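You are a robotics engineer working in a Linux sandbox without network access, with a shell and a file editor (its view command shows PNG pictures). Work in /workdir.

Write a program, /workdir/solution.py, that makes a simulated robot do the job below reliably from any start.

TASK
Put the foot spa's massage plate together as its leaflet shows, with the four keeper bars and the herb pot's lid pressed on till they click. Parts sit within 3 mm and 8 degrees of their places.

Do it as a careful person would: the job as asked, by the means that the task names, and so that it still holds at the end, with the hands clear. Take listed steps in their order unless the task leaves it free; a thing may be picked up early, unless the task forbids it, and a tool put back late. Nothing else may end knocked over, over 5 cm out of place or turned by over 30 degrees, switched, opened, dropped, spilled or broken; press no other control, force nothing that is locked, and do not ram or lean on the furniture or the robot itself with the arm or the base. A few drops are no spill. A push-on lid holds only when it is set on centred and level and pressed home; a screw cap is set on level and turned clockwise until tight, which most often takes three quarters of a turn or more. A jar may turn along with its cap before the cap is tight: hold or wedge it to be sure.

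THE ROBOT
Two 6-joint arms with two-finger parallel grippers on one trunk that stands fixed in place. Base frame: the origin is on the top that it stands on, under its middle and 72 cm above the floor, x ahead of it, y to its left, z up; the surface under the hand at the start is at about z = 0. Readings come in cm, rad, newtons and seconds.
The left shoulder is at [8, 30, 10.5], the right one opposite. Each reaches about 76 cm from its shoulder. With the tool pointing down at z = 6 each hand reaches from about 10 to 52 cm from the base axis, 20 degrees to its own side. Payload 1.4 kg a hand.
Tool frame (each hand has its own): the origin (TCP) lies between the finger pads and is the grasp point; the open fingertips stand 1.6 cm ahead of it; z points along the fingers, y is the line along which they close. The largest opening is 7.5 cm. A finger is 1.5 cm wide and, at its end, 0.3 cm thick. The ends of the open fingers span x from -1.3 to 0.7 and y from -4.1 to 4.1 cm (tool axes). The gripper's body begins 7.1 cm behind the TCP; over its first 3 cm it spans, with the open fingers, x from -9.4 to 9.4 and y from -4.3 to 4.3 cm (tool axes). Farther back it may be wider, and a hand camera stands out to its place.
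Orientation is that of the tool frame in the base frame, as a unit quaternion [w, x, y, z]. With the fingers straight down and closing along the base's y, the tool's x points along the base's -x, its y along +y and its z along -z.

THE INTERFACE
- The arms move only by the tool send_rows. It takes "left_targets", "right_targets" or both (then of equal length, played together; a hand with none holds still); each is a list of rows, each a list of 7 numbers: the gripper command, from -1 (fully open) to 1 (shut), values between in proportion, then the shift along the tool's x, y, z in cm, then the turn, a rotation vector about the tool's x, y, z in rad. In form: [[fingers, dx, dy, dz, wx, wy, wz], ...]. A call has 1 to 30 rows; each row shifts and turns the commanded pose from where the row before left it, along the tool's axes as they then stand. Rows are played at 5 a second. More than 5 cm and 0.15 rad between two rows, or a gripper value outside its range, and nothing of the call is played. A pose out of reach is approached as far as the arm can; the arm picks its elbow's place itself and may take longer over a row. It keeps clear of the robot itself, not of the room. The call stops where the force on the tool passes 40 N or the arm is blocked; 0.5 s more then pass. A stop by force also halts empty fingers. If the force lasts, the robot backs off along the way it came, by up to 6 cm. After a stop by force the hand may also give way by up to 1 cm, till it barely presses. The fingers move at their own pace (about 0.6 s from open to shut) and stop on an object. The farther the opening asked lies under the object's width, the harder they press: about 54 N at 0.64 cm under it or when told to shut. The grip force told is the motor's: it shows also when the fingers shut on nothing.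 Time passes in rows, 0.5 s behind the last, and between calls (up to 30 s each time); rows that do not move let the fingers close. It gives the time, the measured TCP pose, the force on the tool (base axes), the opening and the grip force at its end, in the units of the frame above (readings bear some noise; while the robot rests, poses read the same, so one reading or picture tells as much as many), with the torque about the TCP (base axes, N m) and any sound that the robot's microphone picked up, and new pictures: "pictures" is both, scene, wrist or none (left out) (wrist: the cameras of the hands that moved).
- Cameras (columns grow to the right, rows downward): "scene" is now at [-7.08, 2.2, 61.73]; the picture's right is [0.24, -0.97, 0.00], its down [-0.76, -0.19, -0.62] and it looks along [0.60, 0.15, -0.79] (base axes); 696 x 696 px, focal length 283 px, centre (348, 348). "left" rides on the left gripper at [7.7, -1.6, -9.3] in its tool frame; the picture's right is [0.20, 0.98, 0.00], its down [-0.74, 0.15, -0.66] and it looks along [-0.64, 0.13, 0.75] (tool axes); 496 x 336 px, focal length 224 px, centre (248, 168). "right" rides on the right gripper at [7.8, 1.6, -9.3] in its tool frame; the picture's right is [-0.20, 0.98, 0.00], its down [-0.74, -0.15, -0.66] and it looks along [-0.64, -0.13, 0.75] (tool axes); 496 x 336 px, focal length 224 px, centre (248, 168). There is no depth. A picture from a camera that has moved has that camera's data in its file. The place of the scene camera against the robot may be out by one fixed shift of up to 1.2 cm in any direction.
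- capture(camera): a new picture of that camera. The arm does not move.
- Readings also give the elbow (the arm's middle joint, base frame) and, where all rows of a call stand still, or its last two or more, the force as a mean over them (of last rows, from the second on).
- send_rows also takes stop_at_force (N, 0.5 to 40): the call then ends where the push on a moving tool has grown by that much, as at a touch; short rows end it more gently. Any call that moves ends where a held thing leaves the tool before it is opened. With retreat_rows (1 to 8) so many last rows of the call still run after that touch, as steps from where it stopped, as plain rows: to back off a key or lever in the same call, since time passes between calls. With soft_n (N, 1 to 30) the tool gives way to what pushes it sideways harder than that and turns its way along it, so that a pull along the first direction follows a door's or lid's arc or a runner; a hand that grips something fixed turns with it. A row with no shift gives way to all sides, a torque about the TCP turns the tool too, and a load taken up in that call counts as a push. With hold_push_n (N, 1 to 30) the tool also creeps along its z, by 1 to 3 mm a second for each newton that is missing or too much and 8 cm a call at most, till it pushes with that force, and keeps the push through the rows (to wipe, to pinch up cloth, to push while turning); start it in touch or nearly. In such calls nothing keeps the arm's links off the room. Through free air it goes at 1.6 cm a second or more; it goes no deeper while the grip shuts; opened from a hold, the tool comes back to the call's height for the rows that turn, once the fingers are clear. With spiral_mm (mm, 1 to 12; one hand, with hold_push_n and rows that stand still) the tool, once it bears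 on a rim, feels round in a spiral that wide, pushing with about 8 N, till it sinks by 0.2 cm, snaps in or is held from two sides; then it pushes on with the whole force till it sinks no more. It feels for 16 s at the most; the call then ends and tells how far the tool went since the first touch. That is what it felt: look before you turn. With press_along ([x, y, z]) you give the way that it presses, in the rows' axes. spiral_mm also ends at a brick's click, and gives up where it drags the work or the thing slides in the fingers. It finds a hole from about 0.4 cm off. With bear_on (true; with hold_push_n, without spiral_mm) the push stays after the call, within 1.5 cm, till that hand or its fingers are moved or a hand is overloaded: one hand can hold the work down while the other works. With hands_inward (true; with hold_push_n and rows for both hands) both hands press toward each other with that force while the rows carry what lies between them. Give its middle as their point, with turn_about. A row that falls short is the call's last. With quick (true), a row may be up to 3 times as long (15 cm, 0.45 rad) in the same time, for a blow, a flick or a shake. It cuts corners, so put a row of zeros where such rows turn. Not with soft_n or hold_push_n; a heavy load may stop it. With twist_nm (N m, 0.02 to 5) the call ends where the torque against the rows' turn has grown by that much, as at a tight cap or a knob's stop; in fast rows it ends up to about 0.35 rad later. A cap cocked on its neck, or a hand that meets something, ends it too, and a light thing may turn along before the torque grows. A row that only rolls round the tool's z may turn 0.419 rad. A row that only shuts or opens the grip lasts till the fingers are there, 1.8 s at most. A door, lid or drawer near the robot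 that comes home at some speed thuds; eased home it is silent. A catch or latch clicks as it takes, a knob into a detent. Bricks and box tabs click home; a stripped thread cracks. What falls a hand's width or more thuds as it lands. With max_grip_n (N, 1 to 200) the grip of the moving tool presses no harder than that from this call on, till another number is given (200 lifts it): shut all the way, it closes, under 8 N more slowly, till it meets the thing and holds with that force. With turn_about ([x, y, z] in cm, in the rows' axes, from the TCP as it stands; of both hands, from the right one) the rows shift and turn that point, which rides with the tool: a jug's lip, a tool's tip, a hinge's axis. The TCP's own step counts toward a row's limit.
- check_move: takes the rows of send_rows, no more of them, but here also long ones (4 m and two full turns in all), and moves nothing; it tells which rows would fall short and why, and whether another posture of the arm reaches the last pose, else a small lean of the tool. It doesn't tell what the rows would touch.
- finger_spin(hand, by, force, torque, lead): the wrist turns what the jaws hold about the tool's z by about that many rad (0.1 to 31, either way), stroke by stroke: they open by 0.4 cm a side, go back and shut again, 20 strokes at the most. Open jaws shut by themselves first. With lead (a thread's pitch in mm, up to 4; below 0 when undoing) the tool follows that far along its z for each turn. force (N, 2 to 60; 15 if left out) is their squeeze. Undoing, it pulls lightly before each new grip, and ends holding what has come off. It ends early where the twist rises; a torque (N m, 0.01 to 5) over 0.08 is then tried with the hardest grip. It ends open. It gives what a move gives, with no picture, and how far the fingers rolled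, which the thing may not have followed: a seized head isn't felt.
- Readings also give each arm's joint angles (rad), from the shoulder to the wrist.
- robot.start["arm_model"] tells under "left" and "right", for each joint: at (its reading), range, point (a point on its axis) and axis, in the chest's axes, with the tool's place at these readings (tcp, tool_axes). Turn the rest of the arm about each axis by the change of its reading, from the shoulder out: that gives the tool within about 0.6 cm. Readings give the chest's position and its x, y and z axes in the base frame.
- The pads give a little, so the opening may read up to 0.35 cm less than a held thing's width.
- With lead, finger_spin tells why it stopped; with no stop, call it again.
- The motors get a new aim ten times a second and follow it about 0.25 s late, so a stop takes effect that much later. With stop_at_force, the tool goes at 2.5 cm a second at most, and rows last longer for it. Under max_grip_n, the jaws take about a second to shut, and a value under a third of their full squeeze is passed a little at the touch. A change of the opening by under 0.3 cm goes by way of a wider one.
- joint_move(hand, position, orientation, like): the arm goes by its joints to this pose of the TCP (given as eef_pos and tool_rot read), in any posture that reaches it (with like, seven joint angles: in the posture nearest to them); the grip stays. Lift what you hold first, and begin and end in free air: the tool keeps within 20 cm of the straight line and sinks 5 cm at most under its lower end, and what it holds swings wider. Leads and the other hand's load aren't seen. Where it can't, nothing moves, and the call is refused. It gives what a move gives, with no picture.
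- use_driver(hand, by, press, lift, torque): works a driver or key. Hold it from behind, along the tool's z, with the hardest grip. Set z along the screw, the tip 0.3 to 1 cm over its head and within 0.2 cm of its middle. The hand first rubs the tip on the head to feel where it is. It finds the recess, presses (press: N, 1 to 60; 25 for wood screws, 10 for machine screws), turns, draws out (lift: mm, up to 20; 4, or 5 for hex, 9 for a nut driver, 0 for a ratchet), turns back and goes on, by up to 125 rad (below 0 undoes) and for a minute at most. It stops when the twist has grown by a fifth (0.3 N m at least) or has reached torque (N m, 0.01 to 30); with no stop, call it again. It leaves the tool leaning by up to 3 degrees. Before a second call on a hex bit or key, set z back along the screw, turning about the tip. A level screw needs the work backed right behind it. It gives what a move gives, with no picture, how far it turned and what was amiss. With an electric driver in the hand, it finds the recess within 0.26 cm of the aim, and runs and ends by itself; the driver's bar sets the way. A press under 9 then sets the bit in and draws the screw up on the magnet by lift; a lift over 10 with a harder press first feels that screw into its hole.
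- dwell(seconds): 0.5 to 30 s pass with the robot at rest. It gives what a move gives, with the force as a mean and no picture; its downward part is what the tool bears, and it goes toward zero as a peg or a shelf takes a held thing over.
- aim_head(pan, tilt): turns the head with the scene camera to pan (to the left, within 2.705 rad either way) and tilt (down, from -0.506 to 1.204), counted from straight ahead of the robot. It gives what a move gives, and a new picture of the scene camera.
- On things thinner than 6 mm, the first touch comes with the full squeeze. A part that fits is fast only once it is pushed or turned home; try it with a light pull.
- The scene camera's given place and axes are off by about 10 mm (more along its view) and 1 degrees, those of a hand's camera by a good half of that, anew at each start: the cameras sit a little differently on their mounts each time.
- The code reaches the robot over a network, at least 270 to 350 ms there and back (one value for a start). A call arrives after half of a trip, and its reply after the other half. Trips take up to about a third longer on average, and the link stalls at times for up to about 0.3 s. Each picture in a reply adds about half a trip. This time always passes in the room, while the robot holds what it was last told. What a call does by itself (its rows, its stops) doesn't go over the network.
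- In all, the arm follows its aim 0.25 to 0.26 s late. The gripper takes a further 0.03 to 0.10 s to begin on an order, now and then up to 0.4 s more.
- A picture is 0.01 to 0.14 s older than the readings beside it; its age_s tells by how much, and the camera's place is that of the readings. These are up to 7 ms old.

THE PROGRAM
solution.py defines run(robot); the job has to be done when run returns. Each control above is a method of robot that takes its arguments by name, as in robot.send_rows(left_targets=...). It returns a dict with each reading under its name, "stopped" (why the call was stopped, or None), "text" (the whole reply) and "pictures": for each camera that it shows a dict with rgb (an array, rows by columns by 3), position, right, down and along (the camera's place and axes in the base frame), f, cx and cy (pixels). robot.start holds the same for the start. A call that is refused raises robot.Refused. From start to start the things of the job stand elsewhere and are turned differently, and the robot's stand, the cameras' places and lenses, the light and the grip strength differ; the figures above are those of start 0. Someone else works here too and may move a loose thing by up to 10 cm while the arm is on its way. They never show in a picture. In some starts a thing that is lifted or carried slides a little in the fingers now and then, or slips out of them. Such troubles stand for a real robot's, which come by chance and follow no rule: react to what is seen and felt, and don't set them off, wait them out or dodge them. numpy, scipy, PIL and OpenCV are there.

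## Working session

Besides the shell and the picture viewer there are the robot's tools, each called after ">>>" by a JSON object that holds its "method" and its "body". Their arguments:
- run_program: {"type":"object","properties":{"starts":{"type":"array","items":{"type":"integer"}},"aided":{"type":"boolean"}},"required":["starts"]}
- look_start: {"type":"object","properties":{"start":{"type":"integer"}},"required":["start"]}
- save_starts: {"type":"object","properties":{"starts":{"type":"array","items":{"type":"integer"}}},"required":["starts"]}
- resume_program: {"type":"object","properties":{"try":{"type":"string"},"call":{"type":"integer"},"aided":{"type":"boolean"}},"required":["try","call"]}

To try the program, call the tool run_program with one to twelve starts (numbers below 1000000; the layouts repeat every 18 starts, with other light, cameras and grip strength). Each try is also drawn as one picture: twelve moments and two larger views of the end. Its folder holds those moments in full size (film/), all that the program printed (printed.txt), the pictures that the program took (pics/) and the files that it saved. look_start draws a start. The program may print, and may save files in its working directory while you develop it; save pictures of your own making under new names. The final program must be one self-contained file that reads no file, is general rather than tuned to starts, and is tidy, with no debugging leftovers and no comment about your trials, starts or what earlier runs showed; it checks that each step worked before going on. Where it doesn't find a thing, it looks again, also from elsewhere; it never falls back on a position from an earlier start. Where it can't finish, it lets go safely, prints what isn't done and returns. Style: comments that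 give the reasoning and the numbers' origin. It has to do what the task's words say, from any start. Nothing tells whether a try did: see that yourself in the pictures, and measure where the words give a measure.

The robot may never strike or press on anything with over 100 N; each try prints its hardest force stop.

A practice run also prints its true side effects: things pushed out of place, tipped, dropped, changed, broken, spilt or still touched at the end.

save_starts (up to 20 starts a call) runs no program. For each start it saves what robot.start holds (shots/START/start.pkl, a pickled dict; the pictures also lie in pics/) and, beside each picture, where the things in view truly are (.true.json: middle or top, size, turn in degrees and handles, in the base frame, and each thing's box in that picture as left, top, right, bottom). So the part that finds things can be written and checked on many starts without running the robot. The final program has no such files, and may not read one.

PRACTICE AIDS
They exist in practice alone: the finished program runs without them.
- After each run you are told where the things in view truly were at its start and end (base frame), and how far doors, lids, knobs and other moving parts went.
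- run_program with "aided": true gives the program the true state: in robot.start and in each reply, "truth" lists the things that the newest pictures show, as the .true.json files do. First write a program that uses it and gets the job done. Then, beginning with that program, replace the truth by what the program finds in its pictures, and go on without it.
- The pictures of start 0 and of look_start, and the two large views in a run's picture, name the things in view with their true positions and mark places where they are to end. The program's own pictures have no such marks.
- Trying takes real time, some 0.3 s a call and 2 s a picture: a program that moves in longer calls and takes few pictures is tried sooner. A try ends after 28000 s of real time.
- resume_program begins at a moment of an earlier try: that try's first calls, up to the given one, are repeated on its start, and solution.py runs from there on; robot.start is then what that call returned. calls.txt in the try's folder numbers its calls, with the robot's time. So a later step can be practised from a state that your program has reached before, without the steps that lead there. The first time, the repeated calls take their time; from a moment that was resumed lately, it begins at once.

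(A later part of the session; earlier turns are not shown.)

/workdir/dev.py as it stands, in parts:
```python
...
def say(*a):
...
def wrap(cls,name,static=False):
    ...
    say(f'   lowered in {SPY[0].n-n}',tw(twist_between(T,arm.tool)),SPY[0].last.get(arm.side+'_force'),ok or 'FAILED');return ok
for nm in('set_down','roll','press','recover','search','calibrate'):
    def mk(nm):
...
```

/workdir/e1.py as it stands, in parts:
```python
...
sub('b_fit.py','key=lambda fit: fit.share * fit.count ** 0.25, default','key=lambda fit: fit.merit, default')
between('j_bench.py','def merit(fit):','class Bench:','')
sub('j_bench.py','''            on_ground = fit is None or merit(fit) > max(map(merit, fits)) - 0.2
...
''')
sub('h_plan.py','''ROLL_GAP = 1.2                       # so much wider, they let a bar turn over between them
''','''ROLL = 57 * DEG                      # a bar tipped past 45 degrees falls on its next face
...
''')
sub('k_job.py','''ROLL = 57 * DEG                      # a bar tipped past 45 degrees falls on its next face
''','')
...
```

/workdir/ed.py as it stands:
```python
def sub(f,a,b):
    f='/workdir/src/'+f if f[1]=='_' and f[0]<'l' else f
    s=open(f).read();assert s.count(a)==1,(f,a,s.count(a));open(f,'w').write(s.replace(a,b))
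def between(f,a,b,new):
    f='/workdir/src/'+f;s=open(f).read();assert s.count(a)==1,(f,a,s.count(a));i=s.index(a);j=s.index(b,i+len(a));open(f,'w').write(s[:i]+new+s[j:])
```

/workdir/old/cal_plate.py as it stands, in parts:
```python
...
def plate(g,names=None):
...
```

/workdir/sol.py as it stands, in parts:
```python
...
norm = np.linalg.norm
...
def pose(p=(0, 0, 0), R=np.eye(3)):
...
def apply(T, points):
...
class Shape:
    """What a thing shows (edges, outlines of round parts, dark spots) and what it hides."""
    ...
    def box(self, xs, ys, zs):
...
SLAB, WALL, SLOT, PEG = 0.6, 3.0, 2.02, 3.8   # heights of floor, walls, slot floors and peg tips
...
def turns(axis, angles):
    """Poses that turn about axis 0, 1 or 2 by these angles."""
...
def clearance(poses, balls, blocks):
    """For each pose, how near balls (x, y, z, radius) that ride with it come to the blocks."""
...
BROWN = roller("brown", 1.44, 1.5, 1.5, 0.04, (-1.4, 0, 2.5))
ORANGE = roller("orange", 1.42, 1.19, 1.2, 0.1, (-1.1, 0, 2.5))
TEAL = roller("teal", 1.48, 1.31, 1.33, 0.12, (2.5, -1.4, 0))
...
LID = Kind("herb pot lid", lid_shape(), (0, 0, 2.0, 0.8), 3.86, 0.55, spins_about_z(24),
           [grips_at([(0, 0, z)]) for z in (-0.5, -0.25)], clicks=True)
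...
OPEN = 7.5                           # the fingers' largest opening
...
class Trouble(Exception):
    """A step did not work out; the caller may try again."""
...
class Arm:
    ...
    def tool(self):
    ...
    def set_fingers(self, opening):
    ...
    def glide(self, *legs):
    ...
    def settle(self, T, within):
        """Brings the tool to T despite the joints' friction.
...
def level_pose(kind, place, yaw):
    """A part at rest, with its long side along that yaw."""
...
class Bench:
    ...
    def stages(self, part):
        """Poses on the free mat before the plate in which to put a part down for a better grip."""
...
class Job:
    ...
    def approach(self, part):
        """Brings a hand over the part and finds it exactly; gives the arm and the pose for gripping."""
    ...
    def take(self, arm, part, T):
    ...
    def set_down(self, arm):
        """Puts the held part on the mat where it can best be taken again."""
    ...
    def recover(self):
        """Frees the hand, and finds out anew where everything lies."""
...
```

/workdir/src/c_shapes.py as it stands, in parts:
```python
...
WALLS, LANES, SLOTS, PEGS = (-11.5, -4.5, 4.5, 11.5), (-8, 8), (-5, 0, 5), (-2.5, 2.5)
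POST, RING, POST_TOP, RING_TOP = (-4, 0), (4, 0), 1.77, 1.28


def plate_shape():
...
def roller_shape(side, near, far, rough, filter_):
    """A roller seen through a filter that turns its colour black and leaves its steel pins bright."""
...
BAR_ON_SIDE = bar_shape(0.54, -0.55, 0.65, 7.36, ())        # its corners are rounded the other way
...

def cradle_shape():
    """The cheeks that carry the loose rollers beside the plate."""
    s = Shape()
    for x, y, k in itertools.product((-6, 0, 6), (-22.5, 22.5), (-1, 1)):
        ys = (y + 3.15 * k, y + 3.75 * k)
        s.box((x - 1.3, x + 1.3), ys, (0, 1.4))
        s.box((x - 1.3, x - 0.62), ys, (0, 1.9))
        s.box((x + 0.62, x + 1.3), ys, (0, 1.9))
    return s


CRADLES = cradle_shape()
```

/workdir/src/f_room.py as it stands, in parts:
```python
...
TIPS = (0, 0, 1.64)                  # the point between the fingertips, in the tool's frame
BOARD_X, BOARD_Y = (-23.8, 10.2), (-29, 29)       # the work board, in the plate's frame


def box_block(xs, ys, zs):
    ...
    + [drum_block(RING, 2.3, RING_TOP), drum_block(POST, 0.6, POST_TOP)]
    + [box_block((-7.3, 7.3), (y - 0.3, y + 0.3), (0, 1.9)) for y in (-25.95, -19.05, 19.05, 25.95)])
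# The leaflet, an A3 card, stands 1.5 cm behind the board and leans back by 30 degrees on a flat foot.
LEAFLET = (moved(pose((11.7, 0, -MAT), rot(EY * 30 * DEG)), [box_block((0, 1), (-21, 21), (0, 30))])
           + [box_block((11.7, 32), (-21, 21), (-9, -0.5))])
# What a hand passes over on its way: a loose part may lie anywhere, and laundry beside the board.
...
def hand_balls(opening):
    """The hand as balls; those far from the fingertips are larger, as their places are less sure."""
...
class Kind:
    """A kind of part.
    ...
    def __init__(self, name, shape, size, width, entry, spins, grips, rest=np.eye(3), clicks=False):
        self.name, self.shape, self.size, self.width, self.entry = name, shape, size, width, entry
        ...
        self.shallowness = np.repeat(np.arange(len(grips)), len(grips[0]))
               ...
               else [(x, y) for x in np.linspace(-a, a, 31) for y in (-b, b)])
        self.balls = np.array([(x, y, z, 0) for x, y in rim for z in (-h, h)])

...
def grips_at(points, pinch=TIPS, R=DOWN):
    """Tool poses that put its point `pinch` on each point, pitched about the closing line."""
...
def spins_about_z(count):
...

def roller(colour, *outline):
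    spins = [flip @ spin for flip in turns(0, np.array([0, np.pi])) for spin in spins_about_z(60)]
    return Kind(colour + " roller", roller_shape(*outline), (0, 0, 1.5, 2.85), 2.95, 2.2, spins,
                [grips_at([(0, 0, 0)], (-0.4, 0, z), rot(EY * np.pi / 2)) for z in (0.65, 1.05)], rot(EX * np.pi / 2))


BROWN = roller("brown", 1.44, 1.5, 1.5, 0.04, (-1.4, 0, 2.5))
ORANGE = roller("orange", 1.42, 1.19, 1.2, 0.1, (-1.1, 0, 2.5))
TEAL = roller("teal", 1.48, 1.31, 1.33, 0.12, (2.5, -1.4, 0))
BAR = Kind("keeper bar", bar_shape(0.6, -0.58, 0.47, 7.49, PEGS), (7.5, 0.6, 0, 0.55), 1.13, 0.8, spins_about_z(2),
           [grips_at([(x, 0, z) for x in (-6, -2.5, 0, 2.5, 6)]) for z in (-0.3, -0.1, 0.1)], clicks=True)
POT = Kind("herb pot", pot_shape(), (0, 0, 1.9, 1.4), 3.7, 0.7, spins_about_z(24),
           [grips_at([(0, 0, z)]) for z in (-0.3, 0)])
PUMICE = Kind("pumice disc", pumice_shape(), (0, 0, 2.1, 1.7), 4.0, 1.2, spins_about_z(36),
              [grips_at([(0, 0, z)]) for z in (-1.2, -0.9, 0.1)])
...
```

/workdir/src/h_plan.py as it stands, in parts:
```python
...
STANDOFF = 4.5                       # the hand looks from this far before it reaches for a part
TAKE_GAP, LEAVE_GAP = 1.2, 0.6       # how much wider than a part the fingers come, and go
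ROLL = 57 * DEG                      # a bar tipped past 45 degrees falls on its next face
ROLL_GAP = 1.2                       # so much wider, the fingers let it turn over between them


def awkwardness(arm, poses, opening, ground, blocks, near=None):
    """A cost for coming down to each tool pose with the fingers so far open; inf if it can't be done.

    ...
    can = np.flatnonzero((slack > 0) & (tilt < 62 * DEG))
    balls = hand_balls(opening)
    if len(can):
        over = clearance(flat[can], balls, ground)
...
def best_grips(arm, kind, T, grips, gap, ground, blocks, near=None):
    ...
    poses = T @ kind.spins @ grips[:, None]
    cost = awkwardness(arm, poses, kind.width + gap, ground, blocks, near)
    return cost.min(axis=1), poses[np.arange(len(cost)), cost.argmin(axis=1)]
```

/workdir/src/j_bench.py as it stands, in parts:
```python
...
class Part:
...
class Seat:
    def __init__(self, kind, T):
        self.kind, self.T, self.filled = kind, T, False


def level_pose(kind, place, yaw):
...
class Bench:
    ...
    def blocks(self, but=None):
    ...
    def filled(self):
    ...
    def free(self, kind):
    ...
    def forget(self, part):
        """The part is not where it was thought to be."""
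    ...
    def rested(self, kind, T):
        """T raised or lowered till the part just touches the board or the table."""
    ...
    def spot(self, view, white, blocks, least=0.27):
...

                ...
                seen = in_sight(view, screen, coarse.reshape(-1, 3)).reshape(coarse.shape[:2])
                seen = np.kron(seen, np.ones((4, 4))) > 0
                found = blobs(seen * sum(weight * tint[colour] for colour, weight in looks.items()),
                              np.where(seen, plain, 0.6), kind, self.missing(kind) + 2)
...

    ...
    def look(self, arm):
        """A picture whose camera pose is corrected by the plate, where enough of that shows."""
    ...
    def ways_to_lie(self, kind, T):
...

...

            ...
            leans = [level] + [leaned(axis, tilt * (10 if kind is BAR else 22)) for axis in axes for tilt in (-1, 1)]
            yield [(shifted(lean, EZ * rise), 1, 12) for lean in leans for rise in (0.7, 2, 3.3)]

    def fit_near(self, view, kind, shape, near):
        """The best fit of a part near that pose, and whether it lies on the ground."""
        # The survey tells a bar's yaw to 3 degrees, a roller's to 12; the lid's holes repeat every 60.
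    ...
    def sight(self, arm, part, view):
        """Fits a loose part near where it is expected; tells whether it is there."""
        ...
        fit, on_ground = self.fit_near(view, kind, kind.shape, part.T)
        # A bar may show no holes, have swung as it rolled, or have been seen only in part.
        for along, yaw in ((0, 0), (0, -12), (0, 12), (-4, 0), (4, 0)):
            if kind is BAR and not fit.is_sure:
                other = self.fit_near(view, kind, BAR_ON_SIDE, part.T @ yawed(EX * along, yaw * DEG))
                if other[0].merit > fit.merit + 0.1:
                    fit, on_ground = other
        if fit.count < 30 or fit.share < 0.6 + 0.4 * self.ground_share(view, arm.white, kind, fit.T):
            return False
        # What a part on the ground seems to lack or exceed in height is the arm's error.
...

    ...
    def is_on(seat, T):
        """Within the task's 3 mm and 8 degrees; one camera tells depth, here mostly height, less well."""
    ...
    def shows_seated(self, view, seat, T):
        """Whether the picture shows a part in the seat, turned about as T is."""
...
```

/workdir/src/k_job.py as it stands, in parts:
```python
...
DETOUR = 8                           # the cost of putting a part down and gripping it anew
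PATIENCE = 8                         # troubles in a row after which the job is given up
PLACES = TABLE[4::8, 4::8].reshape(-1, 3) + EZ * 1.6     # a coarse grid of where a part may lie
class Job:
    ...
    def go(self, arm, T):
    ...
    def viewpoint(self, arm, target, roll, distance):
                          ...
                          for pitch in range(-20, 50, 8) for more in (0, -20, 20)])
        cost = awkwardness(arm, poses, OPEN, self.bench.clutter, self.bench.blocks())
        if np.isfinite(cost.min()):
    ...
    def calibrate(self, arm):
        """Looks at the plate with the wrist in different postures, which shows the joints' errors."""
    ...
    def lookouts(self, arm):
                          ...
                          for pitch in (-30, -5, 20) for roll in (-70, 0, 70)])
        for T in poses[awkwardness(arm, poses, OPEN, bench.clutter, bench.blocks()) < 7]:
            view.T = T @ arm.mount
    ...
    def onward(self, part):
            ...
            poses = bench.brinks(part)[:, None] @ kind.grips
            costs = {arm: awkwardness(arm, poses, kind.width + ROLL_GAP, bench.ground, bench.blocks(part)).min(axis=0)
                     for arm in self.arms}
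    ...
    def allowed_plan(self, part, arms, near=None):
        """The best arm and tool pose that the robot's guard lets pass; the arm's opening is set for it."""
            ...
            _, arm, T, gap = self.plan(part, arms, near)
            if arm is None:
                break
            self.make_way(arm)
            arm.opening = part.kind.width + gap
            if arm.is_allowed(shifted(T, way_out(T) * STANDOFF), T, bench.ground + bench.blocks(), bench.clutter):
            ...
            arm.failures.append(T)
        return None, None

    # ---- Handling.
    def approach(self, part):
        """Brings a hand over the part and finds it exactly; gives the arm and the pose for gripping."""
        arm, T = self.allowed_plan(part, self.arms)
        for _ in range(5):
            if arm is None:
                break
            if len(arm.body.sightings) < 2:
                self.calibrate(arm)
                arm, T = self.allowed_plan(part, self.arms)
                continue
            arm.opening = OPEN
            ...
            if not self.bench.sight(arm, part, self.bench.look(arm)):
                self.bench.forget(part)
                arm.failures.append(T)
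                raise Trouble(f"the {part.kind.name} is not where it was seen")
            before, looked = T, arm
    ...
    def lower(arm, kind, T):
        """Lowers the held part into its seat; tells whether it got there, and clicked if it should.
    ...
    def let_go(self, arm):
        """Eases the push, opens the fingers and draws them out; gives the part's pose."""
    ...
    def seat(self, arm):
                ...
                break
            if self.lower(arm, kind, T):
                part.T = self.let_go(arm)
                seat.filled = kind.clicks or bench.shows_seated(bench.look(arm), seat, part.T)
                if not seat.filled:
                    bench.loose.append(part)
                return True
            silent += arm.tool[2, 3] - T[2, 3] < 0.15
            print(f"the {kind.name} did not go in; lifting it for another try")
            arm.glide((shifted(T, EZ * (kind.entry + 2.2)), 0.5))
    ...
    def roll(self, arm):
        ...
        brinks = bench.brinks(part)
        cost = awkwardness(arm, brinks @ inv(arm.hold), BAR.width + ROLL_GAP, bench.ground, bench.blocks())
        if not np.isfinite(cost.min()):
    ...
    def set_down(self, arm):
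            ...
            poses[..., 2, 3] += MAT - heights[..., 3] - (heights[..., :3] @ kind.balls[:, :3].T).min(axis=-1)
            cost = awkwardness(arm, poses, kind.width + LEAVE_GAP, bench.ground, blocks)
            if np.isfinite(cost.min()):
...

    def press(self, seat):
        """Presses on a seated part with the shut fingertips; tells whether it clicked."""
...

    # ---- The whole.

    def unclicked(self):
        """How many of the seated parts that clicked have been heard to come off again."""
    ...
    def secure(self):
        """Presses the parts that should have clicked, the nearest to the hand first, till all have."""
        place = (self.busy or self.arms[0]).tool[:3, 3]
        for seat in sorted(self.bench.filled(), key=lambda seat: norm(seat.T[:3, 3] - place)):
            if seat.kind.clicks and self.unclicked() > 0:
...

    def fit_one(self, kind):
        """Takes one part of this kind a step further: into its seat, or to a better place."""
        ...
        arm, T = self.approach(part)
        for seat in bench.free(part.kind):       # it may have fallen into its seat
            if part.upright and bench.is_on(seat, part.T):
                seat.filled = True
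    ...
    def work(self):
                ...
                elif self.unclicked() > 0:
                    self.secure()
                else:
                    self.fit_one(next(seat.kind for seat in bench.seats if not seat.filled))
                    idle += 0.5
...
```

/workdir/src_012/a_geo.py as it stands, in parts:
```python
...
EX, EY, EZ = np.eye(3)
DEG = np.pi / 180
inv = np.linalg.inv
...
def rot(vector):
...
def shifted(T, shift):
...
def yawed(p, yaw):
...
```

```bash
cd /workdir; cp -r src src_014; python3 - <<'E'
from ed import *
sub('f_room.py','roller("orange", 1.42, 1.19, 1.2,','roller("orange", 1.38, 1.15, 1.16,')
sub('f_room.py','roller("teal", 1.48, 1.31, 1.33,','roller("teal", 1.455, 1.285, 1.305,')
sub('f_room.py','''    + [box_block((-7.3, 7.3), (y - 0.3, y + 0.3), (0, 1.9)) for y in (-25.95, -19.05, 19.05, 25.95)])''',
'''    + [box_block((x - 1.3, x + 1.3), (y - 0.3, y + 0.3), (0, 1.9)) for x, y in CHEEKS])''')
between('c_shapes.py','def cradle_shape():','CRADLES = ','''def cradle_shape():
    s = Shape()
    for x, y in CHEEKS:
        for a, b, top in ((-1.3, 1.3, 1.4), (-1.3, -0.62, 1.9), (0.62, 1.3, 1.9)):
            s.box((x + a, x + b), (y - 0.3, y + 0.3), (0, top))
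    return s


''')
sub('c_shapes.py','''POST, RING, POST_TOP, RING_TOP = (-4, 0), (4, 0), 1.77, 1.28
''','''POST, RING, POST_TOP, RING_TOP = (-4, 0), (4, 0), 1.77, 1.28
CHEEKS = list(itertools.product((-6, 0, 6), (-25.95, -19.05, 19.05, 25.95)))  # of the loose rollers' cradles
''')
sub('f_room.py','''for x, y in rim for z in (-h, h)])''','''for x, y in rim for z in np.linspace(-h, h, 5 if self.lies else 2)])''')
between('f_room.py','def roller(colour','BROWN = ','''def roller(colour, *outline):
    """It is gripped at its middle, or near an end where something stands beside the middle."""
    spins = [flip @ spin for flip in turns(0, np.array([0, np.pi])) for spin in spins_about_z(60)]
    grips = [grips_at([(0, 0, along)], (-0.4, 0, z), rot(EY * np.pi / 2))
             for along, z in ((0, 0.65), (0, 1.05), (-2, 0.85), (2, 0.85))]
    return Kind(colour + " roller", roller_shape(*outline), (0, 0, 1.5, 2.85), 2.95, 2.2, spins, grips, rot(EX * np.pi / 2))


''')
# the closing fingers
sub('h_plan.py','def awkwardness(arm, poses, opening, ground, blocks, near=None):\n    """A cost for coming down to each tool pose with the fingers so far open; inf if it can\'t be done.',
 'def awkwardness(arm, poses, openings, ground, blocks, near=None):\n    """A cost for coming down to each tool pose, where the fingers take these openings; inf if it can\'t be done.')
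sub('h_plan.py','    balls = hand_balls(opening)\n','    balls = np.unique(np.vstack([hand_balls(opening) for opening in openings]), axis=0)\n')
sub('h_plan.py','awkwardness(arm, poses, kind.width + gap, ground, blocks, near)','awkwardness(arm, poses, [kind.width, kind.width + gap], ground, blocks, near)')
sub('k_job.py','cost = awkwardness(arm, poses, OPEN, self','cost = awkwardness(arm, poses, [OPEN], self')
sub('k_job.py','awkwardness(arm, poses, OPEN, bench','awkwardness(arm, poses, [OPEN], bench')
sub('k_job.py','awkwardness(arm, poses, kind.width + ROLL_GAP,','awkwardness(arm, poses, [kind.width + ROLL_GAP],')
sub('k_job.py','inv(arm.hold), BAR.width + ROLL_GAP,','inv(arm.hold), [BAR.width + ROLL_GAP],')
sub('k_job.py','awkwardness(arm, poses, kind.width + LEAVE_GAP,','awkwardness(arm, poses, [kind.width + LEAVE_GAP],')
sub('k_job.py','PATIENCE = 8 ','PATIENCE = 14')
# sighting
between('j_bench.py','        # A bar may show no holes','        if fit.count < 30','''        # A bar may show no holes, have swung as it rolled, or have been seen only in part.
        for along, yaw in ((0, 0), (-4, 0), (4, 0), (0, -12), (0, 12)):
            for shape in (BAR_ON_SIDE, BAR.shape)[:2 if along or yaw else 1]:
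                if kind is BAR and not fit.is_sure:
                    other = self.fit_near(view, kind, shape, part.T @ yawed(EX * along, yaw * DEG))
                    if other[0].merit > fit.merit + 0.1 or other[0].is_sure:
                        fit, on_ground = other
''')
sub('j_bench.py','''                seen = np.kron(seen, np.ones((4, 4))) > 0
''','''                seen = (np.kron(seen, np.ones((4, 4))) > 0) & (x < TABLE_END)
''')
sub('f_room.py','''BOARD_X, BOARD_Y = (-23.8, 10.2), (-29, 29)       # the work board, in the plate's frame
''','''BOARD_X, BOARD_Y = (-23.8, 10.2), (-29, 29)       # the work board, in the plate's frame
TABLE_END = 32                       # the table's far edge, in the same frame
''')
sub('f_room.py','box_block((11.7, 32), (-21, 21)','box_block((11.7, TABLE_END), (-21, 21)')
sub('j_bench.py','''            yield [(shifted(lean, EZ * rise), 1, 12) for lean in leans for rise in (0.7, 2, 3.3)]
''','''            yield [(shifted(lean, EZ * rise), 1, 12) for lean in leans for rise in (0.7, 2, 3.3)]
        if kind in (POT, PUMICE):                                     # fallen on its side
            yield [(self.rested(kind, level @ turns(2, yaw * DEG) @ turns(0, np.pi / 2)), 0.3, 3) for yaw in range(0, 360, 20)]
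''')
E
grep -n "def turns" -A6 src/a_geo.py; grep -n "def shifted" -A8 src/a_geo.py; cat mk.sh; cat build.py
```

```text
42:def shifted(T, shift):
43-    T = np.array(T)
44-    T[..., :3, 3] += shift
45-    return T
46-
47-
48-def nudged(T, twist):
49-    """T shifted by twist[:3] and turned about its own origin by twist[3:] (outer axes)."""
50-    return pose(T[:3, 3] + twist[:3], rot(twist[3:]) @ T[:3, :3])
cd /workdir
for n in "$@"; do echo $n; done | xargs -P2 -n1 sh -c 'python3 mock.py $0 > /tmp/mock_$0.out 2>&1'
for n in "$@"; do echo $(cat /tmp/mock_$n.out | cut -c1-100 | uniq -s5 | sed 's/done: all parts.*/DONE/'); grep -E -B1 'SET_DOWN' /tmp/mock/$n/notes.txt >/dev/null; awk '/TAKE/{last=$0} /SET_DOWN/{print "    STAGE " last} /GUARD|REACH/{if(c++<3)print} /tilt [3-6][0-9] /{print "   " substr($0,1,100)}' /tmp/mock/$n/notes.txt; done
import glob,re
head=open('/workdir/src/head.txt').read()
out=head+'\n\n'.join(re.sub(r'^from [a-z]_\w+ import \*\n','',open(f).read(),flags=re.M).strip('\n')+'\n' for f in sorted(glob.glob('/workdir/src/[a-z]_*.py')))
open('/workdir/sol.py','w').write(out)
```

```bash
cd /workdir; python3 - <<'E'
from ed import *
sub('j_bench.py',' + 0.1 or other[0].is_sure:',' + 0.1:')
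sub('j_bench.py','yield [(shifted(lean, EZ * rise), 1, 12) for lean in leans for rise in (0.7, 2, 3.3)]','yield [(T, 0.3, 4)] + [(shifted(lean, EZ * rise), 1, 12) for lean in leans for rise in (0.7, 2, 3.3)]')
sub('j_bench.py','''        self.kind, self.T, self.filled = kind, T, False
''','''        self.kind, self.T, self.filled = kind, T, False
        self.balks = False               # a part has lain in it that would not click
''')
between('k_job.py','    def press(self, seat):','    # ---- The whole.','''    def hover(self, part, but):
        """Looks at a part from above; gives the arm, and the pose in which its shut fingertips would
        touch the part's top where that was expected.  Gives None if that fails."""
        bench = self.bench
        poses = shifted(FINGERTIP, part.T[:3, 3] + EZ * part.kind.height)
        costs = {arm: awkwardness(arm, poses, [0], bench.ground, bench.blocks(but)) for arm in self.arms}
        arm = min(costs, key=lambda arm: costs[arm].min() + (arm is not self.busy))
        if np.isfinite(costs[arm].min()):
            T = poses[costs[arm].argmin()]
            self.calibrate(arm)
            arm.opening = OPEN
            self.go(arm, shifted(T, STANDOFF * EZ))
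            if bench.sight(arm, part, bench.look(arm)):
                return arm, T
        return None, None

    def press(self, seat):
        """Presses on a seated part with the shut fingertips, if it is still there."""
        part = Part(seat.kind, seat.T)
        arm, T = self.hover(part, seat)
        if arm is None or norm(part.T[:2, 3] - seat.T[:2, 3]) > 0.4:
            seat.filled = False
            self.bench.loose.append(part)
            return
        arm.set_fingers(0)
        arm.settle(shifted(T, EZ), 0.1)
        self.lower(arm, seat.kind, T)
        arm.glide((shifted(T, STANDOFF * EZ), 0.7))

    def drag(self, part):
        """Draws a part that cannot be gripped toward the open, by pressing on its top with about 7 N."""
        bench, kind, expected = self.bench, part.kind, part.T
        arm, T = self.hover(part, part)
        if arm is None:
            bench.forget(part)
            raise Trouble(f"no hand can get at the {kind.name}")
        T = shifted(T, part.T[:3, 3] - expected[:3, 3])
        along = part.T[:3, 2 if kind.lies else 0]
        steps = 2.5 * turns(2, np.arctan2(along[1], along[0]) + np.arange(8) * np.pi / 4)[:, :3, 0]
        step = max(steps, key=lambda step: clearance(shifted([part.T] * 4, np.outer((0.2, 0.4, 0.7, 1), step)),
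                                                     kind.balls, bench.blocks(part)).sum())
        arm.set_fingers(0)
        arm.settle(shifted(T, EZ), 0.2)
        arm.glide((shifted(T, -0.5 * EZ), 0.25), (shifted(T, step - 0.5 * EZ), 0.25), (shifted(T, step + STANDOFF * EZ), 0.7))
        part.T = shifted(part.T, 0.7 * step)     # it slides all the way, or rolls half of it
        for arm in self.arms:
            arm.failures = []

''')
between('k_job.py','        for seat in sorted(self.bench.filled(), key','    def fit_one','''        seats = sorted((seat for seat in self.bench.filled() if seat.kind.clicks), key=lambda seat: norm(seat.T[:3, 3] - place))
        for seat in seats:
            if self.unclicked() > 0:
                self.press(seat)
        if self.unclicked() > 0:         # the likeliest one is to be taken off and put on anew
            seats[0].filled, seats[0].balks = False, True
            self.bench.loose.append(Part(seats[0].kind, seats[0].T))

''')
sub('k_job.py','''        for seat in bench.free(part.kind):       # it may have fallen into its seat
            if part.upright and bench.is_on(seat, part.T):''','''        if arm is None:
            return self.drag(part)
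        for seat in bench.free(part.kind):       # it may have fallen into its seat
            if part.upright and not seat.balks and bench.is_on(seat, part.T):''')
sub('k_job.py','''        """Brings a hand over the part and finds it exactly; gives the arm and the pose for gripping."""
        arm, T = self.allowed_plan(part, self.arms)
''','''        """Brings a hand over the part and finds it exactly; gives the arm and the pose for gripping.

        Gives None where there is no grip, or where several have failed.
        """
        failures = np.array([T for arm in self.arms for T in arm.failures]).reshape(-1, 4, 4)
        if len(failures) and (clearance(failures, np.zeros((1, 4)), [(part.T, part.kind.size)]) < 2).sum() > 3:
            return None, None
        arm, T = self.allowed_plan(part, self.arms)
''')
sub('k_job.py','''        self.bench.forget(part)
        raise Trouble(f"no hand can get a grip on the {part.kind.name}")
''','''        return None, None
''')
sub('k_job.py','''            if self.lower(arm, kind, T):
                part.T = self.let_go(arm)
                seat.filled = kind.clicks or bench.shows_seated(bench.look(arm), seat, part.T)
                if not seat.filled:
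                    bench.loose.append(part)
                return True
            silent += arm.tool[2, 3] - T[2, 3] < 0.15
''','''            home, down = self.lower(arm, kind, T), arm.tool[2, 3] - T[2, 3] < 0.15
            # A lid that is down but has not clicked will lie level once it is free, and is pressed then.
            if home or down and kind is LID:
                part.T = self.let_go(arm)
                seat.filled = kind.clicks or bench.shows_seated(bench.look(arm), seat, part.T)
                if not seat.filled:
                    bench.loose.append(part)
                return True
            silent += down
''')
sub('k_job.py','''                    self.secure()
''','''                    self.secure()
                    idle += 1
''')
sub('h_plan.py','''ROLL_GAP = 1.2                       # so much wider, the fingers let it turn over between them
''','''ROLL_GAP = 1.2                       # so much wider, the fingers let it turn over between them
# The tool poses in which the fingertips touch the origin from above.
FINGERTIP = np.array([spin @ grip for spin in spins_about_z(24) for grip in grips_at([(0, 0, 0)])])
''')
E
sed -i "s/for nm in('set_down','roll','press',/for nm in('set_down','roll','press','drag',/" dev.py
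python3 build.py; sed -n '/def work/,/def finish/p' src/k_job.py; time bash mk.sh 0 9 14 12
```

```text
    def work(self):
        self.begin()
        self.survey()
        bench, upset = self.bench, False
        most, idle = 0, 0
        while idle < PATIENCE and (upset or self.unclicked() > 0 or len(bench.filled()) < len(bench.seats)):
            try:
                if upset:
                    self.recover()
                    upset = False
                elif self.unclicked() > 0:
                    self.secure()
                    idle += 1
                else:
                    self.fit_one(next(seat.kind for seat in bench.seats if not seat.filled))
                    idle += 0.5
            except (Trouble, self.robot.Refused) as trouble:
                print("trouble:", trouble)
                upset, idle = True, idle + 1
            if len(bench.filled()) > most:
                most, idle = len(bench.filled()), 0
                for arm in self.arms:
                    arm.failures = []

    def finish(self):
--- 0 13 [289] DONE cpu 128 sim 656 calls 289
    STAGE 188 t425 TAKE keeper bar left [16.0 27.6 0.6] tilt 0 pitch 0 side 0 roll -37 gap 1.2 at 6.0
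   243 t553 TAKE pumice disc left [66.7 36.8 1.7] tilt 49 pitch 36 side 35 roll 38 gap 1.2 
    STAGE 243 t553 TAKE pumice disc left [66.7 36.8 1.7] tilt 49 pitch 36 side 35 roll 38 gap 1.2 
--- 9 13 [251] DONE cpu 82 sim 559 calls 251
--- 14 13 [311] DONE cpu 101 sim 704 calls 311
    STAGE 209 t477 TAKE keeper bar right [24.7 -23.0 1.5] tilt 0 pitch 0 side 0 roll 15 gap 1.2 at 2.5
    STAGE 224 t503 TAKE keeper bar right [28.3 -19.0 1.2] tilt 0 pitch 0 side -0 roll 71 gap 1.2 at 2.5
--- 12 13 [251] DONE cpu 94 sim 545 calls 251
real	3m45.411s
user	6m31.876s
sys	0m1.834s
```

```bash
cd /workdir; cat >> dev.py <<'E'
# ---- staged accidents, chosen by the start number's thousands
def stage(job,kind,targets,drop=.3,pitches=None):
    b=job.bench;part=min((p for p in b.loose if p.kind is kind),key=lambda p:abs(p.T[1,3]-targets[0][1,3]));keep=kind.grips,kind.shallowness
    if pitches:
        idx=[i for i in range(len(kind.grips)) if (i%15)*7-49 in pitches];kind.grips,kind.shallowness=kind.grips[idx],kind.shallowness[idx]
    job.onward=lambda part:({a:np.full(len(kind.grips),0. if a.side==('left' if targets[0][1,3]>0 else 'right') or abs(targets[0][1,3])<15 else 9.) for a in job.arms},99)
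    arm,T=job.approach(part);job.take(arm,part,T);kind.grips,kind.shallowness=keep;del job.onward
    poses=shifted((np.array(targets)[:,None]@kind.spins@inv(arm.hold)).reshape(-1,4,4),drop*EZ)
    cost=awkwardness(arm,poses,[kind.width+.3],b.ground,b.blocks());say('STAGE',kind.name,cost.min())
    if not np.isfinite(cost.min()): return job.set_down(arm)
    P=poses[cost.argmin()];job.go(arm,shifted(P,3*EZ));b.look(arm);arm.settle(P,.15);part.T=shifted(job.let_go(arm),-drop*EZ);b.loose.append(part)
def lying(job,kind,x,y): return [job.bench.plate@pose((x,y,kind.size[2]))@turns(2,a*DEG)@turns(0,np.pi/2) for a in range(0,360,15)]
def flat(job,kind,x,y,z,yaw): return [job.bench.plate@level_pose(kind,(x,y,z+kind.height),yaw*DEG)]
def clear_spot(job,kind):
    s=job.bench.stages(Part(kind,np.eye(4)));g=clearance(s,kind.balls,job.bench.blocks());p=s[np.argmax(g-.02*np.abs(np.abs(s[:,1,3])-15))];return apply(inv(job.bench.plate),p[:3,3])[:2]
SCEN={1:lambda j:(stage(j,POT,lying(j,POT,*clear_spot(j,POT)),.2,(-42,42,-49,49)),stage(j,PUMICE,lying(j,PUMICE,*clear_spot(j,PUMICE)),.2,(-42,42,-49,49)),
        stage(j,TEAL,flat(j,TEAL,0,-17.2,0,0),1.6)),
      2:lambda j:(stage(j,BROWN,flat(j,BROWN,0,9.4,SLAB,0),2.2),stage(j,BAR,flat(j,BAR,0,-3.3,SLAB,0),2.4),stage(j,LID,flat(j,LID,-3,-8,SLAB,0),3.5),stage(j,ORANGE,flat(j,ORANGE,2,22,0,30),3))}
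@wrap(Job,'survey')
def _(old,self):
    old(self);k=int(os.getcwd().split('start')[-1])//1000 if 'start' in os.getcwd() else int(os.environ.get('SCEN',0))
    if k in SCEN and not hasattr(self,'staged'):
        self.staged=True
        try: SCEN[k](self)
        except Trouble as e: say('staging failed',e)
        say('==== STAGED');self.recover()
E
python3 -c "print([(n,n%18) for n in (1012,2003,22,23,31,35,26,28)])"; SCEN=1 timeout 200 python3 mock.py 4 | tail -5; grep -E "STAGE|TAKE|Error" /tmp/mock/4/notes.txt | head -30 | cut -c1-140
```

```text
[(1012, 4), (2003, 5), (22, 4), (23, 5), (31, 13), (35, 17), (26, 8), (28, 10)]
[241] the keeper bar did not go in; lifting it for another try
[251] the keeper bar did not go in; lifting it for another try
[261] the keeper bar did not go in; lifting it for another try
[388] done: all parts are in place, and the bars and the lid clicked
cpu 159 sim 856 calls 388
14 t31 TAKE herb pot right [20.0 -32.1 1.9] tilt 26 pitch -24 side 12 roll -9 gap 1.2 
STAGE herb pot 16.15794999377529
28 t63 TAKE pumice disc right [24.0 1.4 2.6] tilt 42 pitch -13 side 40 roll -71 gap 1.2 
STAGE pumice disc 16.06978934742172
42 t96 TAKE teal roller right [45.4 -36.5 2.6] tilt 6 pitch 6 side -0 roll -94 gap 1.2 
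STAGE teal roller 2.590219340853711
==== STAGED
60 t133 TAKE brown roller right [39.4 -36.5 2.6] tilt 6 pitch 6 side -2 roll 72 gap 1.2 
87 t200 TAKE brown roller left [51.4 8.5 2.6] tilt 14 pitch 14 side 0 roll 61 gap 1.2 
107 t245 TAKE orange roller right [51.4 -36.5 2.6] tilt 9 pitch 7 side 6 roll 79 gap 1.2 
125 t284 TAKE orange roller right [39.4 8.5 2.6] tilt 19 pitch 16 side 11 roll -37 gap 1.2 
143 t318 TAKE teal roller right [45.3 -31.2 4.0] tilt 14 pitch 6 side 12 roll 2 gap 1.2 
161 t354 TAKE teal roller right [45.4 8.5 2.6] tilt 23 pitch 22 side 4 roll -45 gap 1.2 
179 t390 TAKE keeper bar right [32.6 -33.5 1.5] tilt 7 pitch 4 side 6 roll 57 gap 1.2 at 2.4
195 t421 TAKE keeper bar right [20.8 -6.7 1.4] tilt 13 pitch 8 side 10 roll 50 gap 1.2 at 2.4
211 t453 TAKE keeper bar right [17.4 -21.8 1.1] tilt 28 pitch -3 side 28 roll 44 gap 1.2 at 2.4
227 t485 TAKE keeper bar right [39.3 -44.2 0.6] tilt 14 pitch 13 side -6 roll -24 gap 1.2 at -2.4
274 t586 TAKE keeper bar left [25.5 3.4 1.3] tilt 0 pitch 0 side -0 roll -87 gap 1.2 at -6.0
290 t626 TAKE keeper bar right [26.3 -2.0 1.3] tilt 14 pitch 14 side -2 roll -6 gap 1.2 at -2.4
306 t657 TAKE herb pot right [26.3 -14.0 3.0] tilt 43 pitch -0 side -43 roll 112 gap 1.2 
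321 t692 TAKE herb pot right [30.8 -6.0 2.1] tilt 7 pitch 1 side 7 roll -95 gap 1.2 
341 t742 TAKE pumice disc left [26.3 10.0 3.2] tilt 41 pitch 1 side -41 roll 91 gap 1.2 
358 t786 TAKE pumice disc right [28.3 -14.0 2.4] tilt 7 pitch 7 side -0 roll -4 gap 1.2 
375 t821 TAKE herb pot lid right [14.2 -12.8 0.8] tilt 14 pitch -3 side -14 roll 79 gap 1.2 
```

>>> {"method": "run_program", "body": {"starts": [1012,2003,31,35,26], "aided": true}}

```text
start 1012: the program ran to its end; ended at 1124 s after 432 calls; force stops 0; side effects: none; picture: runs/015_start1012/film.png
truly, at the start (base frame, cm): ribbed brown roller middle [51.4, 8.5, 2.6], turned -90.0 degrees; ribbed brown roller middle [39.4, -36.5, 2.6], turned -90.0 degrees; knobbed orange roller middle [51.4, -36.5, 2.6], turned -90.0 degrees; knobbed orange roller middle [39.4, 8.5, 2.6], turned -90.0 degrees; fluted teal roller middle [45.4, 8.5, 2.6], turned -90.0 degrees; fluted teal roller middle [45.4, -36.5, 2.6], turned -90.0 degrees; pumice disc middle [24.0, 1.4, 2.6], turned 50.0 degrees; herb pot middle [20.0, -32.1, 1.9], turned 159.0 degrees; keeper bar middle [39.3, -44.2, 0.6], turned 90.0 degrees; keeper bar middle [20.8, -6.7, 1.4], turned 93.0 degrees; keeper bar middle [32.6, -33.5, 1.5], turned 17.0 degrees; keeper bar middle [17.4, -21.8, 1.1], turned -82.0 degrees; herb pot lid middle [14.2, -12.8, 0.8], turned 139.0 degrees; yellow t-shirt middle [34.6, 30.4, 3.0]; massage plate middle [45.3, -14.0, 2.8], turned -90.0 degrees; massage work board middle [38.5, -14.0, 1.4], turned -90.0 degrees
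truly, at the end (base frame, cm): ribbed brown roller middle [40.4, -6.0, 3.3], turned -90.0 degrees; ribbed brown roller middle [40.4, -22.1, 3.3], turned -89.0 degrees; knobbed orange roller middle [45.4, -22.1, 3.3], turned 91.0 degrees; knobbed orange roller middle [45.4, -6.0, 3.3], turned -90.0 degrees; fluted teal roller middle [50.4, -5.9, 3.3], turned -90.0 degrees; fluted teal roller middle [50.4, -22.0, 3.3], turned -90.0 degrees; pumice disc middle [41.4, -14.1, 3.2], turned 74.0 degrees; herb pot middle [49.4, -14.0, 2.9], turned 15.0 degrees; keeper bar middle [45.3, -9.5, 4.5], turned 90.0 degrees; keeper bar middle [45.4, -25.5, 4.5], turned 90.0 degrees; keeper bar middle [45.4, -18.5, 4.5], turned 91.0 degrees; keeper bar middle [45.3, -2.5, 4.5], turned -89.0 degrees; herb pot lid middle [49.4, -14.0, 4.6], turned -60.0 degrees; green t-shirt middle [34.0, -55.8, 2.2]; yellow t-shirt middle [34.6, 30.4, 3.0]; folded child's t-shirt middle [59.0, -59.0, 3.1], turned -89.0 degrees
[226] trouble: the keeper bar slipped out of the fingers
[432] done: all parts are in place, and the bars and the lid clicked

start 2003: the program ran to its end; ended at 1128 s after 445 calls; force stops 0; side effects: none; picture: runs/015_start2003/film.png
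truly, at the start (base frame, cm): ribbed brown roller middle [46.4, 18.5, 2.6], turned -90.0 degrees; ribbed brown roller middle [34.4, -26.5, 2.6], turned -90.0 degrees; knobbed orange roller middle [46.4, -26.5, 2.6], turned -90.0 degrees; knobbed orange roller middle [34.4, 18.5, 2.6], turned -90.0 degrees; fluted teal roller middle [40.4, 18.5, 2.6], turned -90.0 degrees; fluted teal roller middle [40.4, -26.5, 2.6], turned -90.0 degrees; pumice disc middle [41.2, 26.5, 2.2], turned -90.0 degrees; herb pot middle [10.5, -0.1, 1.4], turned -167.0 degrees; keeper bar middle [11.7, -11.1, 0.6], turned -157.0 degrees; keeper bar middle [26.5, 15.5, 1.5], turned -2.0 degrees; keeper bar middle [20.5, -23.5, 1.5], turned -3.0 degrees; keeper bar middle [21.2, 6.9, 1.5], turned 178.0 degrees; herb pot lid middle [13.2, 15.1, 0.8], turned 28.0 degrees; yellow t-shirt middle [29.6, 40.4, 3.0]; green t-shirt middle [28.9, -46.0, 2.6]; folded child's t-shirt middle [54.0, -49.0, 3.1], turned -89.0 degrees
truly, at the end (base frame, cm): ribbed brown roller middle [35.4, 3.9, 3.3], turned -90.0 degrees; ribbed brown roller middle [35.3, -12.0, 3.3], turned -90.0 degrees; knobbed orange roller middle [40.3, -12.1, 3.3], turned -90.0 degrees; knobbed orange roller middle [40.4, 4.0, 3.3], turned -90.0 degrees; fluted teal roller middle [45.3, 4.0, 3.3], turned -90.0 degrees; fluted teal roller middle [45.4, -12.1, 3.3], turned -90.0 degrees; pumice disc middle [36.3, -4.0, 3.2], turned 115.0 degrees; herb pot middle [44.4, -4.1, 2.9], turned 89.0 degrees; keeper bar middle [40.3, -15.5, 4.5], turned 90.0 degrees; keeper bar middle [40.3, 0.5, 4.5], turned 90.0 degrees; keeper bar middle [40.3, -8.5, 4.5], turned -90.0 degrees; keeper bar middle [40.3, 7.5, 4.5], turned -90.0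 degrees; herb pot lid middle [44.4, -4.1, 4.6], turned -135.0 degrees; green t-shirt middle [28.9, -46.0, 2.6]; yellow t-shirt middle [29.6, 40.4, 3.0]; folded child's t-shirt middle [54.0, -49.0, 3.1], turned -89.0 degrees
[445] done: all parts are in place, and the bars and the lid clicked

start 31: the program ran to its end; ended at 893 s after 353 calls; force stops 0; side effects: none; picture: runs/015_start31/film.png
truly, at the start (base frame, cm): ribbed brown roller middle [51.4, 3.5, 2.6], turned -90.0 degrees; ribbed brown roller middle [39.4, -41.5, 2.6], turned -90.0 degrees; knobbed orange roller middle [51.4, -41.5, 2.6], turned -90.0 degrees; knobbed orange roller middle [39.4, 3.5, 2.6], turned -90.0 degrees; fluted teal roller middle [45.4, 3.5, 2.6], turned -90.0 degrees; fluted teal roller middle [45.4, -41.5, 2.6], turned -90.0 degrees; pumice disc middle [20.6, -12.7, 2.4], turned -81.0 degrees; herb pot middle [16.9, -21.1, 1.4], turned 115.0 degrees; keeper bar middle [21.2, -34.2, 1.4], turned -111.0 degrees; keeper bar middle [18.4, 2.3, 1.1], turned 37.0 degrees; keeper bar middle [35.0, -42.5, 1.5], turned 177.0 degrees; keeper bar middle [22.9, -27.1, 1.5], turned 82.0 degrees; herb pot lid middle [27.4, 10.7, 1.4], turned 96.0 degrees; yellow t-shirt middle [34.6, 25.4, 3.0]; massage plate middle [45.3, -19.0, 2.8], turned -90.0 degrees; massage work board middle [38.5, -19.0, 1.4], turned -90.0 degrees
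truly, at the end (base frame, cm): ribbed brown roller middle [40.4, -11.0, 3.3], turned -90.0 degrees; ribbed brown roller middle [40.4, -27.0, 3.3], turned 90.0 degrees; knobbed orange roller middle [45.3, -27.0, 3.3], turned 90.0 degrees; knobbed orange roller middle [45.4, -11.0, 3.3], turned -90.0 degrees; fluted teal roller middle [50.3, -11.1, 3.3], turned -90.0 degrees; fluted teal roller middle [50.3, -26.9, 3.3], turned 90.0 degrees; pumice disc middle [41.3, -19.1, 3.2], turned -149.0 degrees; herb pot middle [49.4, -19.1, 2.9], turned 46.0 degrees; keeper bar middle [45.3, -7.5, 4.5], turned -90.0 degrees; keeper bar middle [45.3, -30.5, 4.5], turned -90.0 degrees; keeper bar middle [45.3, -14.5, 4.5], turned -90.0 degrees; keeper bar middle [45.3, -23.5, 4.5], turned 90.0 degrees; herb pot lid middle [49.4, -19.1, 4.6], turned 0.0 degrees; green t-shirt middle [34.0, -61.0, 2.5]; yellow t-shirt middle [34.6, 25.4, 3.0]; massage work board middle [38.5, -19.0, 1.4], turned -90.0 degrees
[96] trouble: the fingers missed the orange roller
[353] done: all parts are in place, and the bars and the lid clicked

start 35: the program ran to its end; ended at 806 s after 314 calls; force stops 0; side effects: none; picture: runs/015_start35/film.png
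truly, at the start (base frame, cm): ribbed brown roller middle [51.4, 23.5, 2.6], turned -90.0 degrees; ribbed brown roller middle [39.4, -21.5, 2.6], turned -90.0 degrees; knobbed orange roller middle [51.4, -21.5, 2.6], turned -90.0 degrees; knobbed orange roller middle [39.4, 23.5, 2.6], turned -90.0 degrees; fluted teal roller middle [45.4, 23.5, 2.6], turned -90.0 degrees; fluted teal roller middle [45.4, -21.5, 2.6], turned -90.0 degrees; pumice disc middle [23.1, 1.5, 2.6], turned 27.0 degrees; herb pot middle [32.7, 1.1, 2.3], turned -56.0 degrees; keeper bar middle [18.4, -18.8, 1.1], turned 145.0 degrees; keeper bar middle [31.5, 20.5, 1.5], turned -2.0 degrees; keeper bar middle [16.6, -5.5, 1.1], turned -102.0 degrees; keeper bar middle [10.7, 7.7, 0.6], turned -169.0 degrees; herb pot lid middle [32.4, -17.4, 1.7], turned -121.0 degrees; green t-shirt middle [33.9, -41.0, 2.6]; yellow t-shirt middle [34.6, 45.4, 3.0]; folded child's t-shirt middle [59.0, -44.0, 3.1], turned -89.0 degrees
truly, at the end (base frame, cm): ribbed brown roller middle [40.4, 9.1, 3.3], turned -90.0 degrees; ribbed brown roller middle [40.4, -7.0, 3.3], turned -90.0 degrees; knobbed orange roller middle [45.3, -7.0, 3.3], turned 90.0 degrees; knobbed orange roller middle [45.4, 9.1, 3.3], turned -90.0 degrees; fluted teal roller middle [50.4, 9.1, 3.3], turned -90.0 degrees; fluted teal roller middle [50.4, -7.0, 3.3], turned -90.0 degrees; pumice disc middle [41.3, 1.1, 3.2], turned 0.0 degrees; herb pot middle [49.4, 1.0, 2.9], turned -43.0 degrees; keeper bar middle [45.3, -3.5, 4.5], turned -90.0 degrees; keeper bar middle [45.3, 12.5, 4.5], turned 90.0 degrees; keeper bar middle [45.3, 5.5, 4.5], turned -90.0 degrees; keeper bar middle [45.4, -10.5, 4.5], turned 90.0 degrees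; herb pot lid middle [49.4, 1.0, 4.6], turned -91.0 degrees; yellow t-shirt middle [34.6, 45.4, 3.0]; green t-shirt middle [33.9, -41.0, 2.6]
[314] done: all parts are in place, and the bars and the lid clicked

start 26: the program ran to its end; ended at 910 s after 350 calls; force stops 0; side effects: none; picture: runs/015_start26/film.png
truly, at the start (base frame, cm): ribbed brown roller middle [51.4, 23.5, 2.6], turned -90.0 degrees; ribbed brown roller middle [39.4, -21.5, 2.6], turned -90.0 degrees; knobbed orange roller middle [51.4, -21.5, 2.6], turned -90.0 degrees; knobbed orange roller middle [39.4, 23.5, 2.6], turned -90.0 degrees; fluted teal roller middle [45.4, 23.5, 2.6], turned -90.0 degrees; fluted teal roller middle [45.4, -21.5, 2.6], turned -90.0 degrees; pumice disc middle [31.0, 17.8, 2.6], turned -118.0 degrees; herb pot middle [24.8, -4.2, 2.3], turned -35.0 degrees; keeper bar middle [31.5, -18.5, 1.5], turned 3.0 degrees; keeper bar middle [19.9, 18.2, 0.6], turned -2.0 degrees; keeper bar middle [23.4, -16.7, 1.5], turned 176.0 degrees; keeper bar middle [25.5, 20.5, 1.5], turned 2.0 degrees; herb pot lid middle [20.8, 2.8, 1.4], turned 12.0 degrees; green t-shirt middle [33.9, -41.0, 2.6]; yellow t-shirt middle [34.6, 45.4, 3.0]; folded child's t-shirt middle [59.0, -44.0, 3.1], turned -89.0 degrees
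truly, at the end (base frame, cm): ribbed brown roller middle [40.4, 9.0, 3.3], turned 90.0 degrees; ribbed brown roller middle [40.4, -7.0, 3.3], turned -90.0 degrees; knobbed orange roller middle [45.4, -7.0, 3.3], turned 90.0 degrees; knobbed orange roller middle [45.4, 9.0, 3.3], turned -90.0 degrees; fluted teal roller middle [50.4, 8.9, 3.3], turned -90.0 degrees; fluted teal roller middle [50.4, -7.1, 3.3], turned 90.0 degrees; pumice disc middle [41.4, 0.9, 3.2], turned -163.0 degrees; herb pot middle [49.4, 1.0, 2.9], turned -4.0 degrees; keeper bar middle [45.4, -3.5, 4.5], turned -90.0 degrees; keeper bar middle [45.4, 5.5, 4.5], turned 90.0 degrees; keeper bar middle [45.4, -10.5, 4.5], turned 89.0 degrees; keeper bar middle [45.4, 12.5, 4.5], turned 90.0 degrees; herb pot lid middle [49.4, 1.0, 4.6], turned -180.0 degrees; yellow t-shirt middle [34.6, 45.4, 3.0]; green t-shirt middle [33.9, -41.0, 2.6]
[350] done: all parts are in place, and the bars and the lid clicked
```

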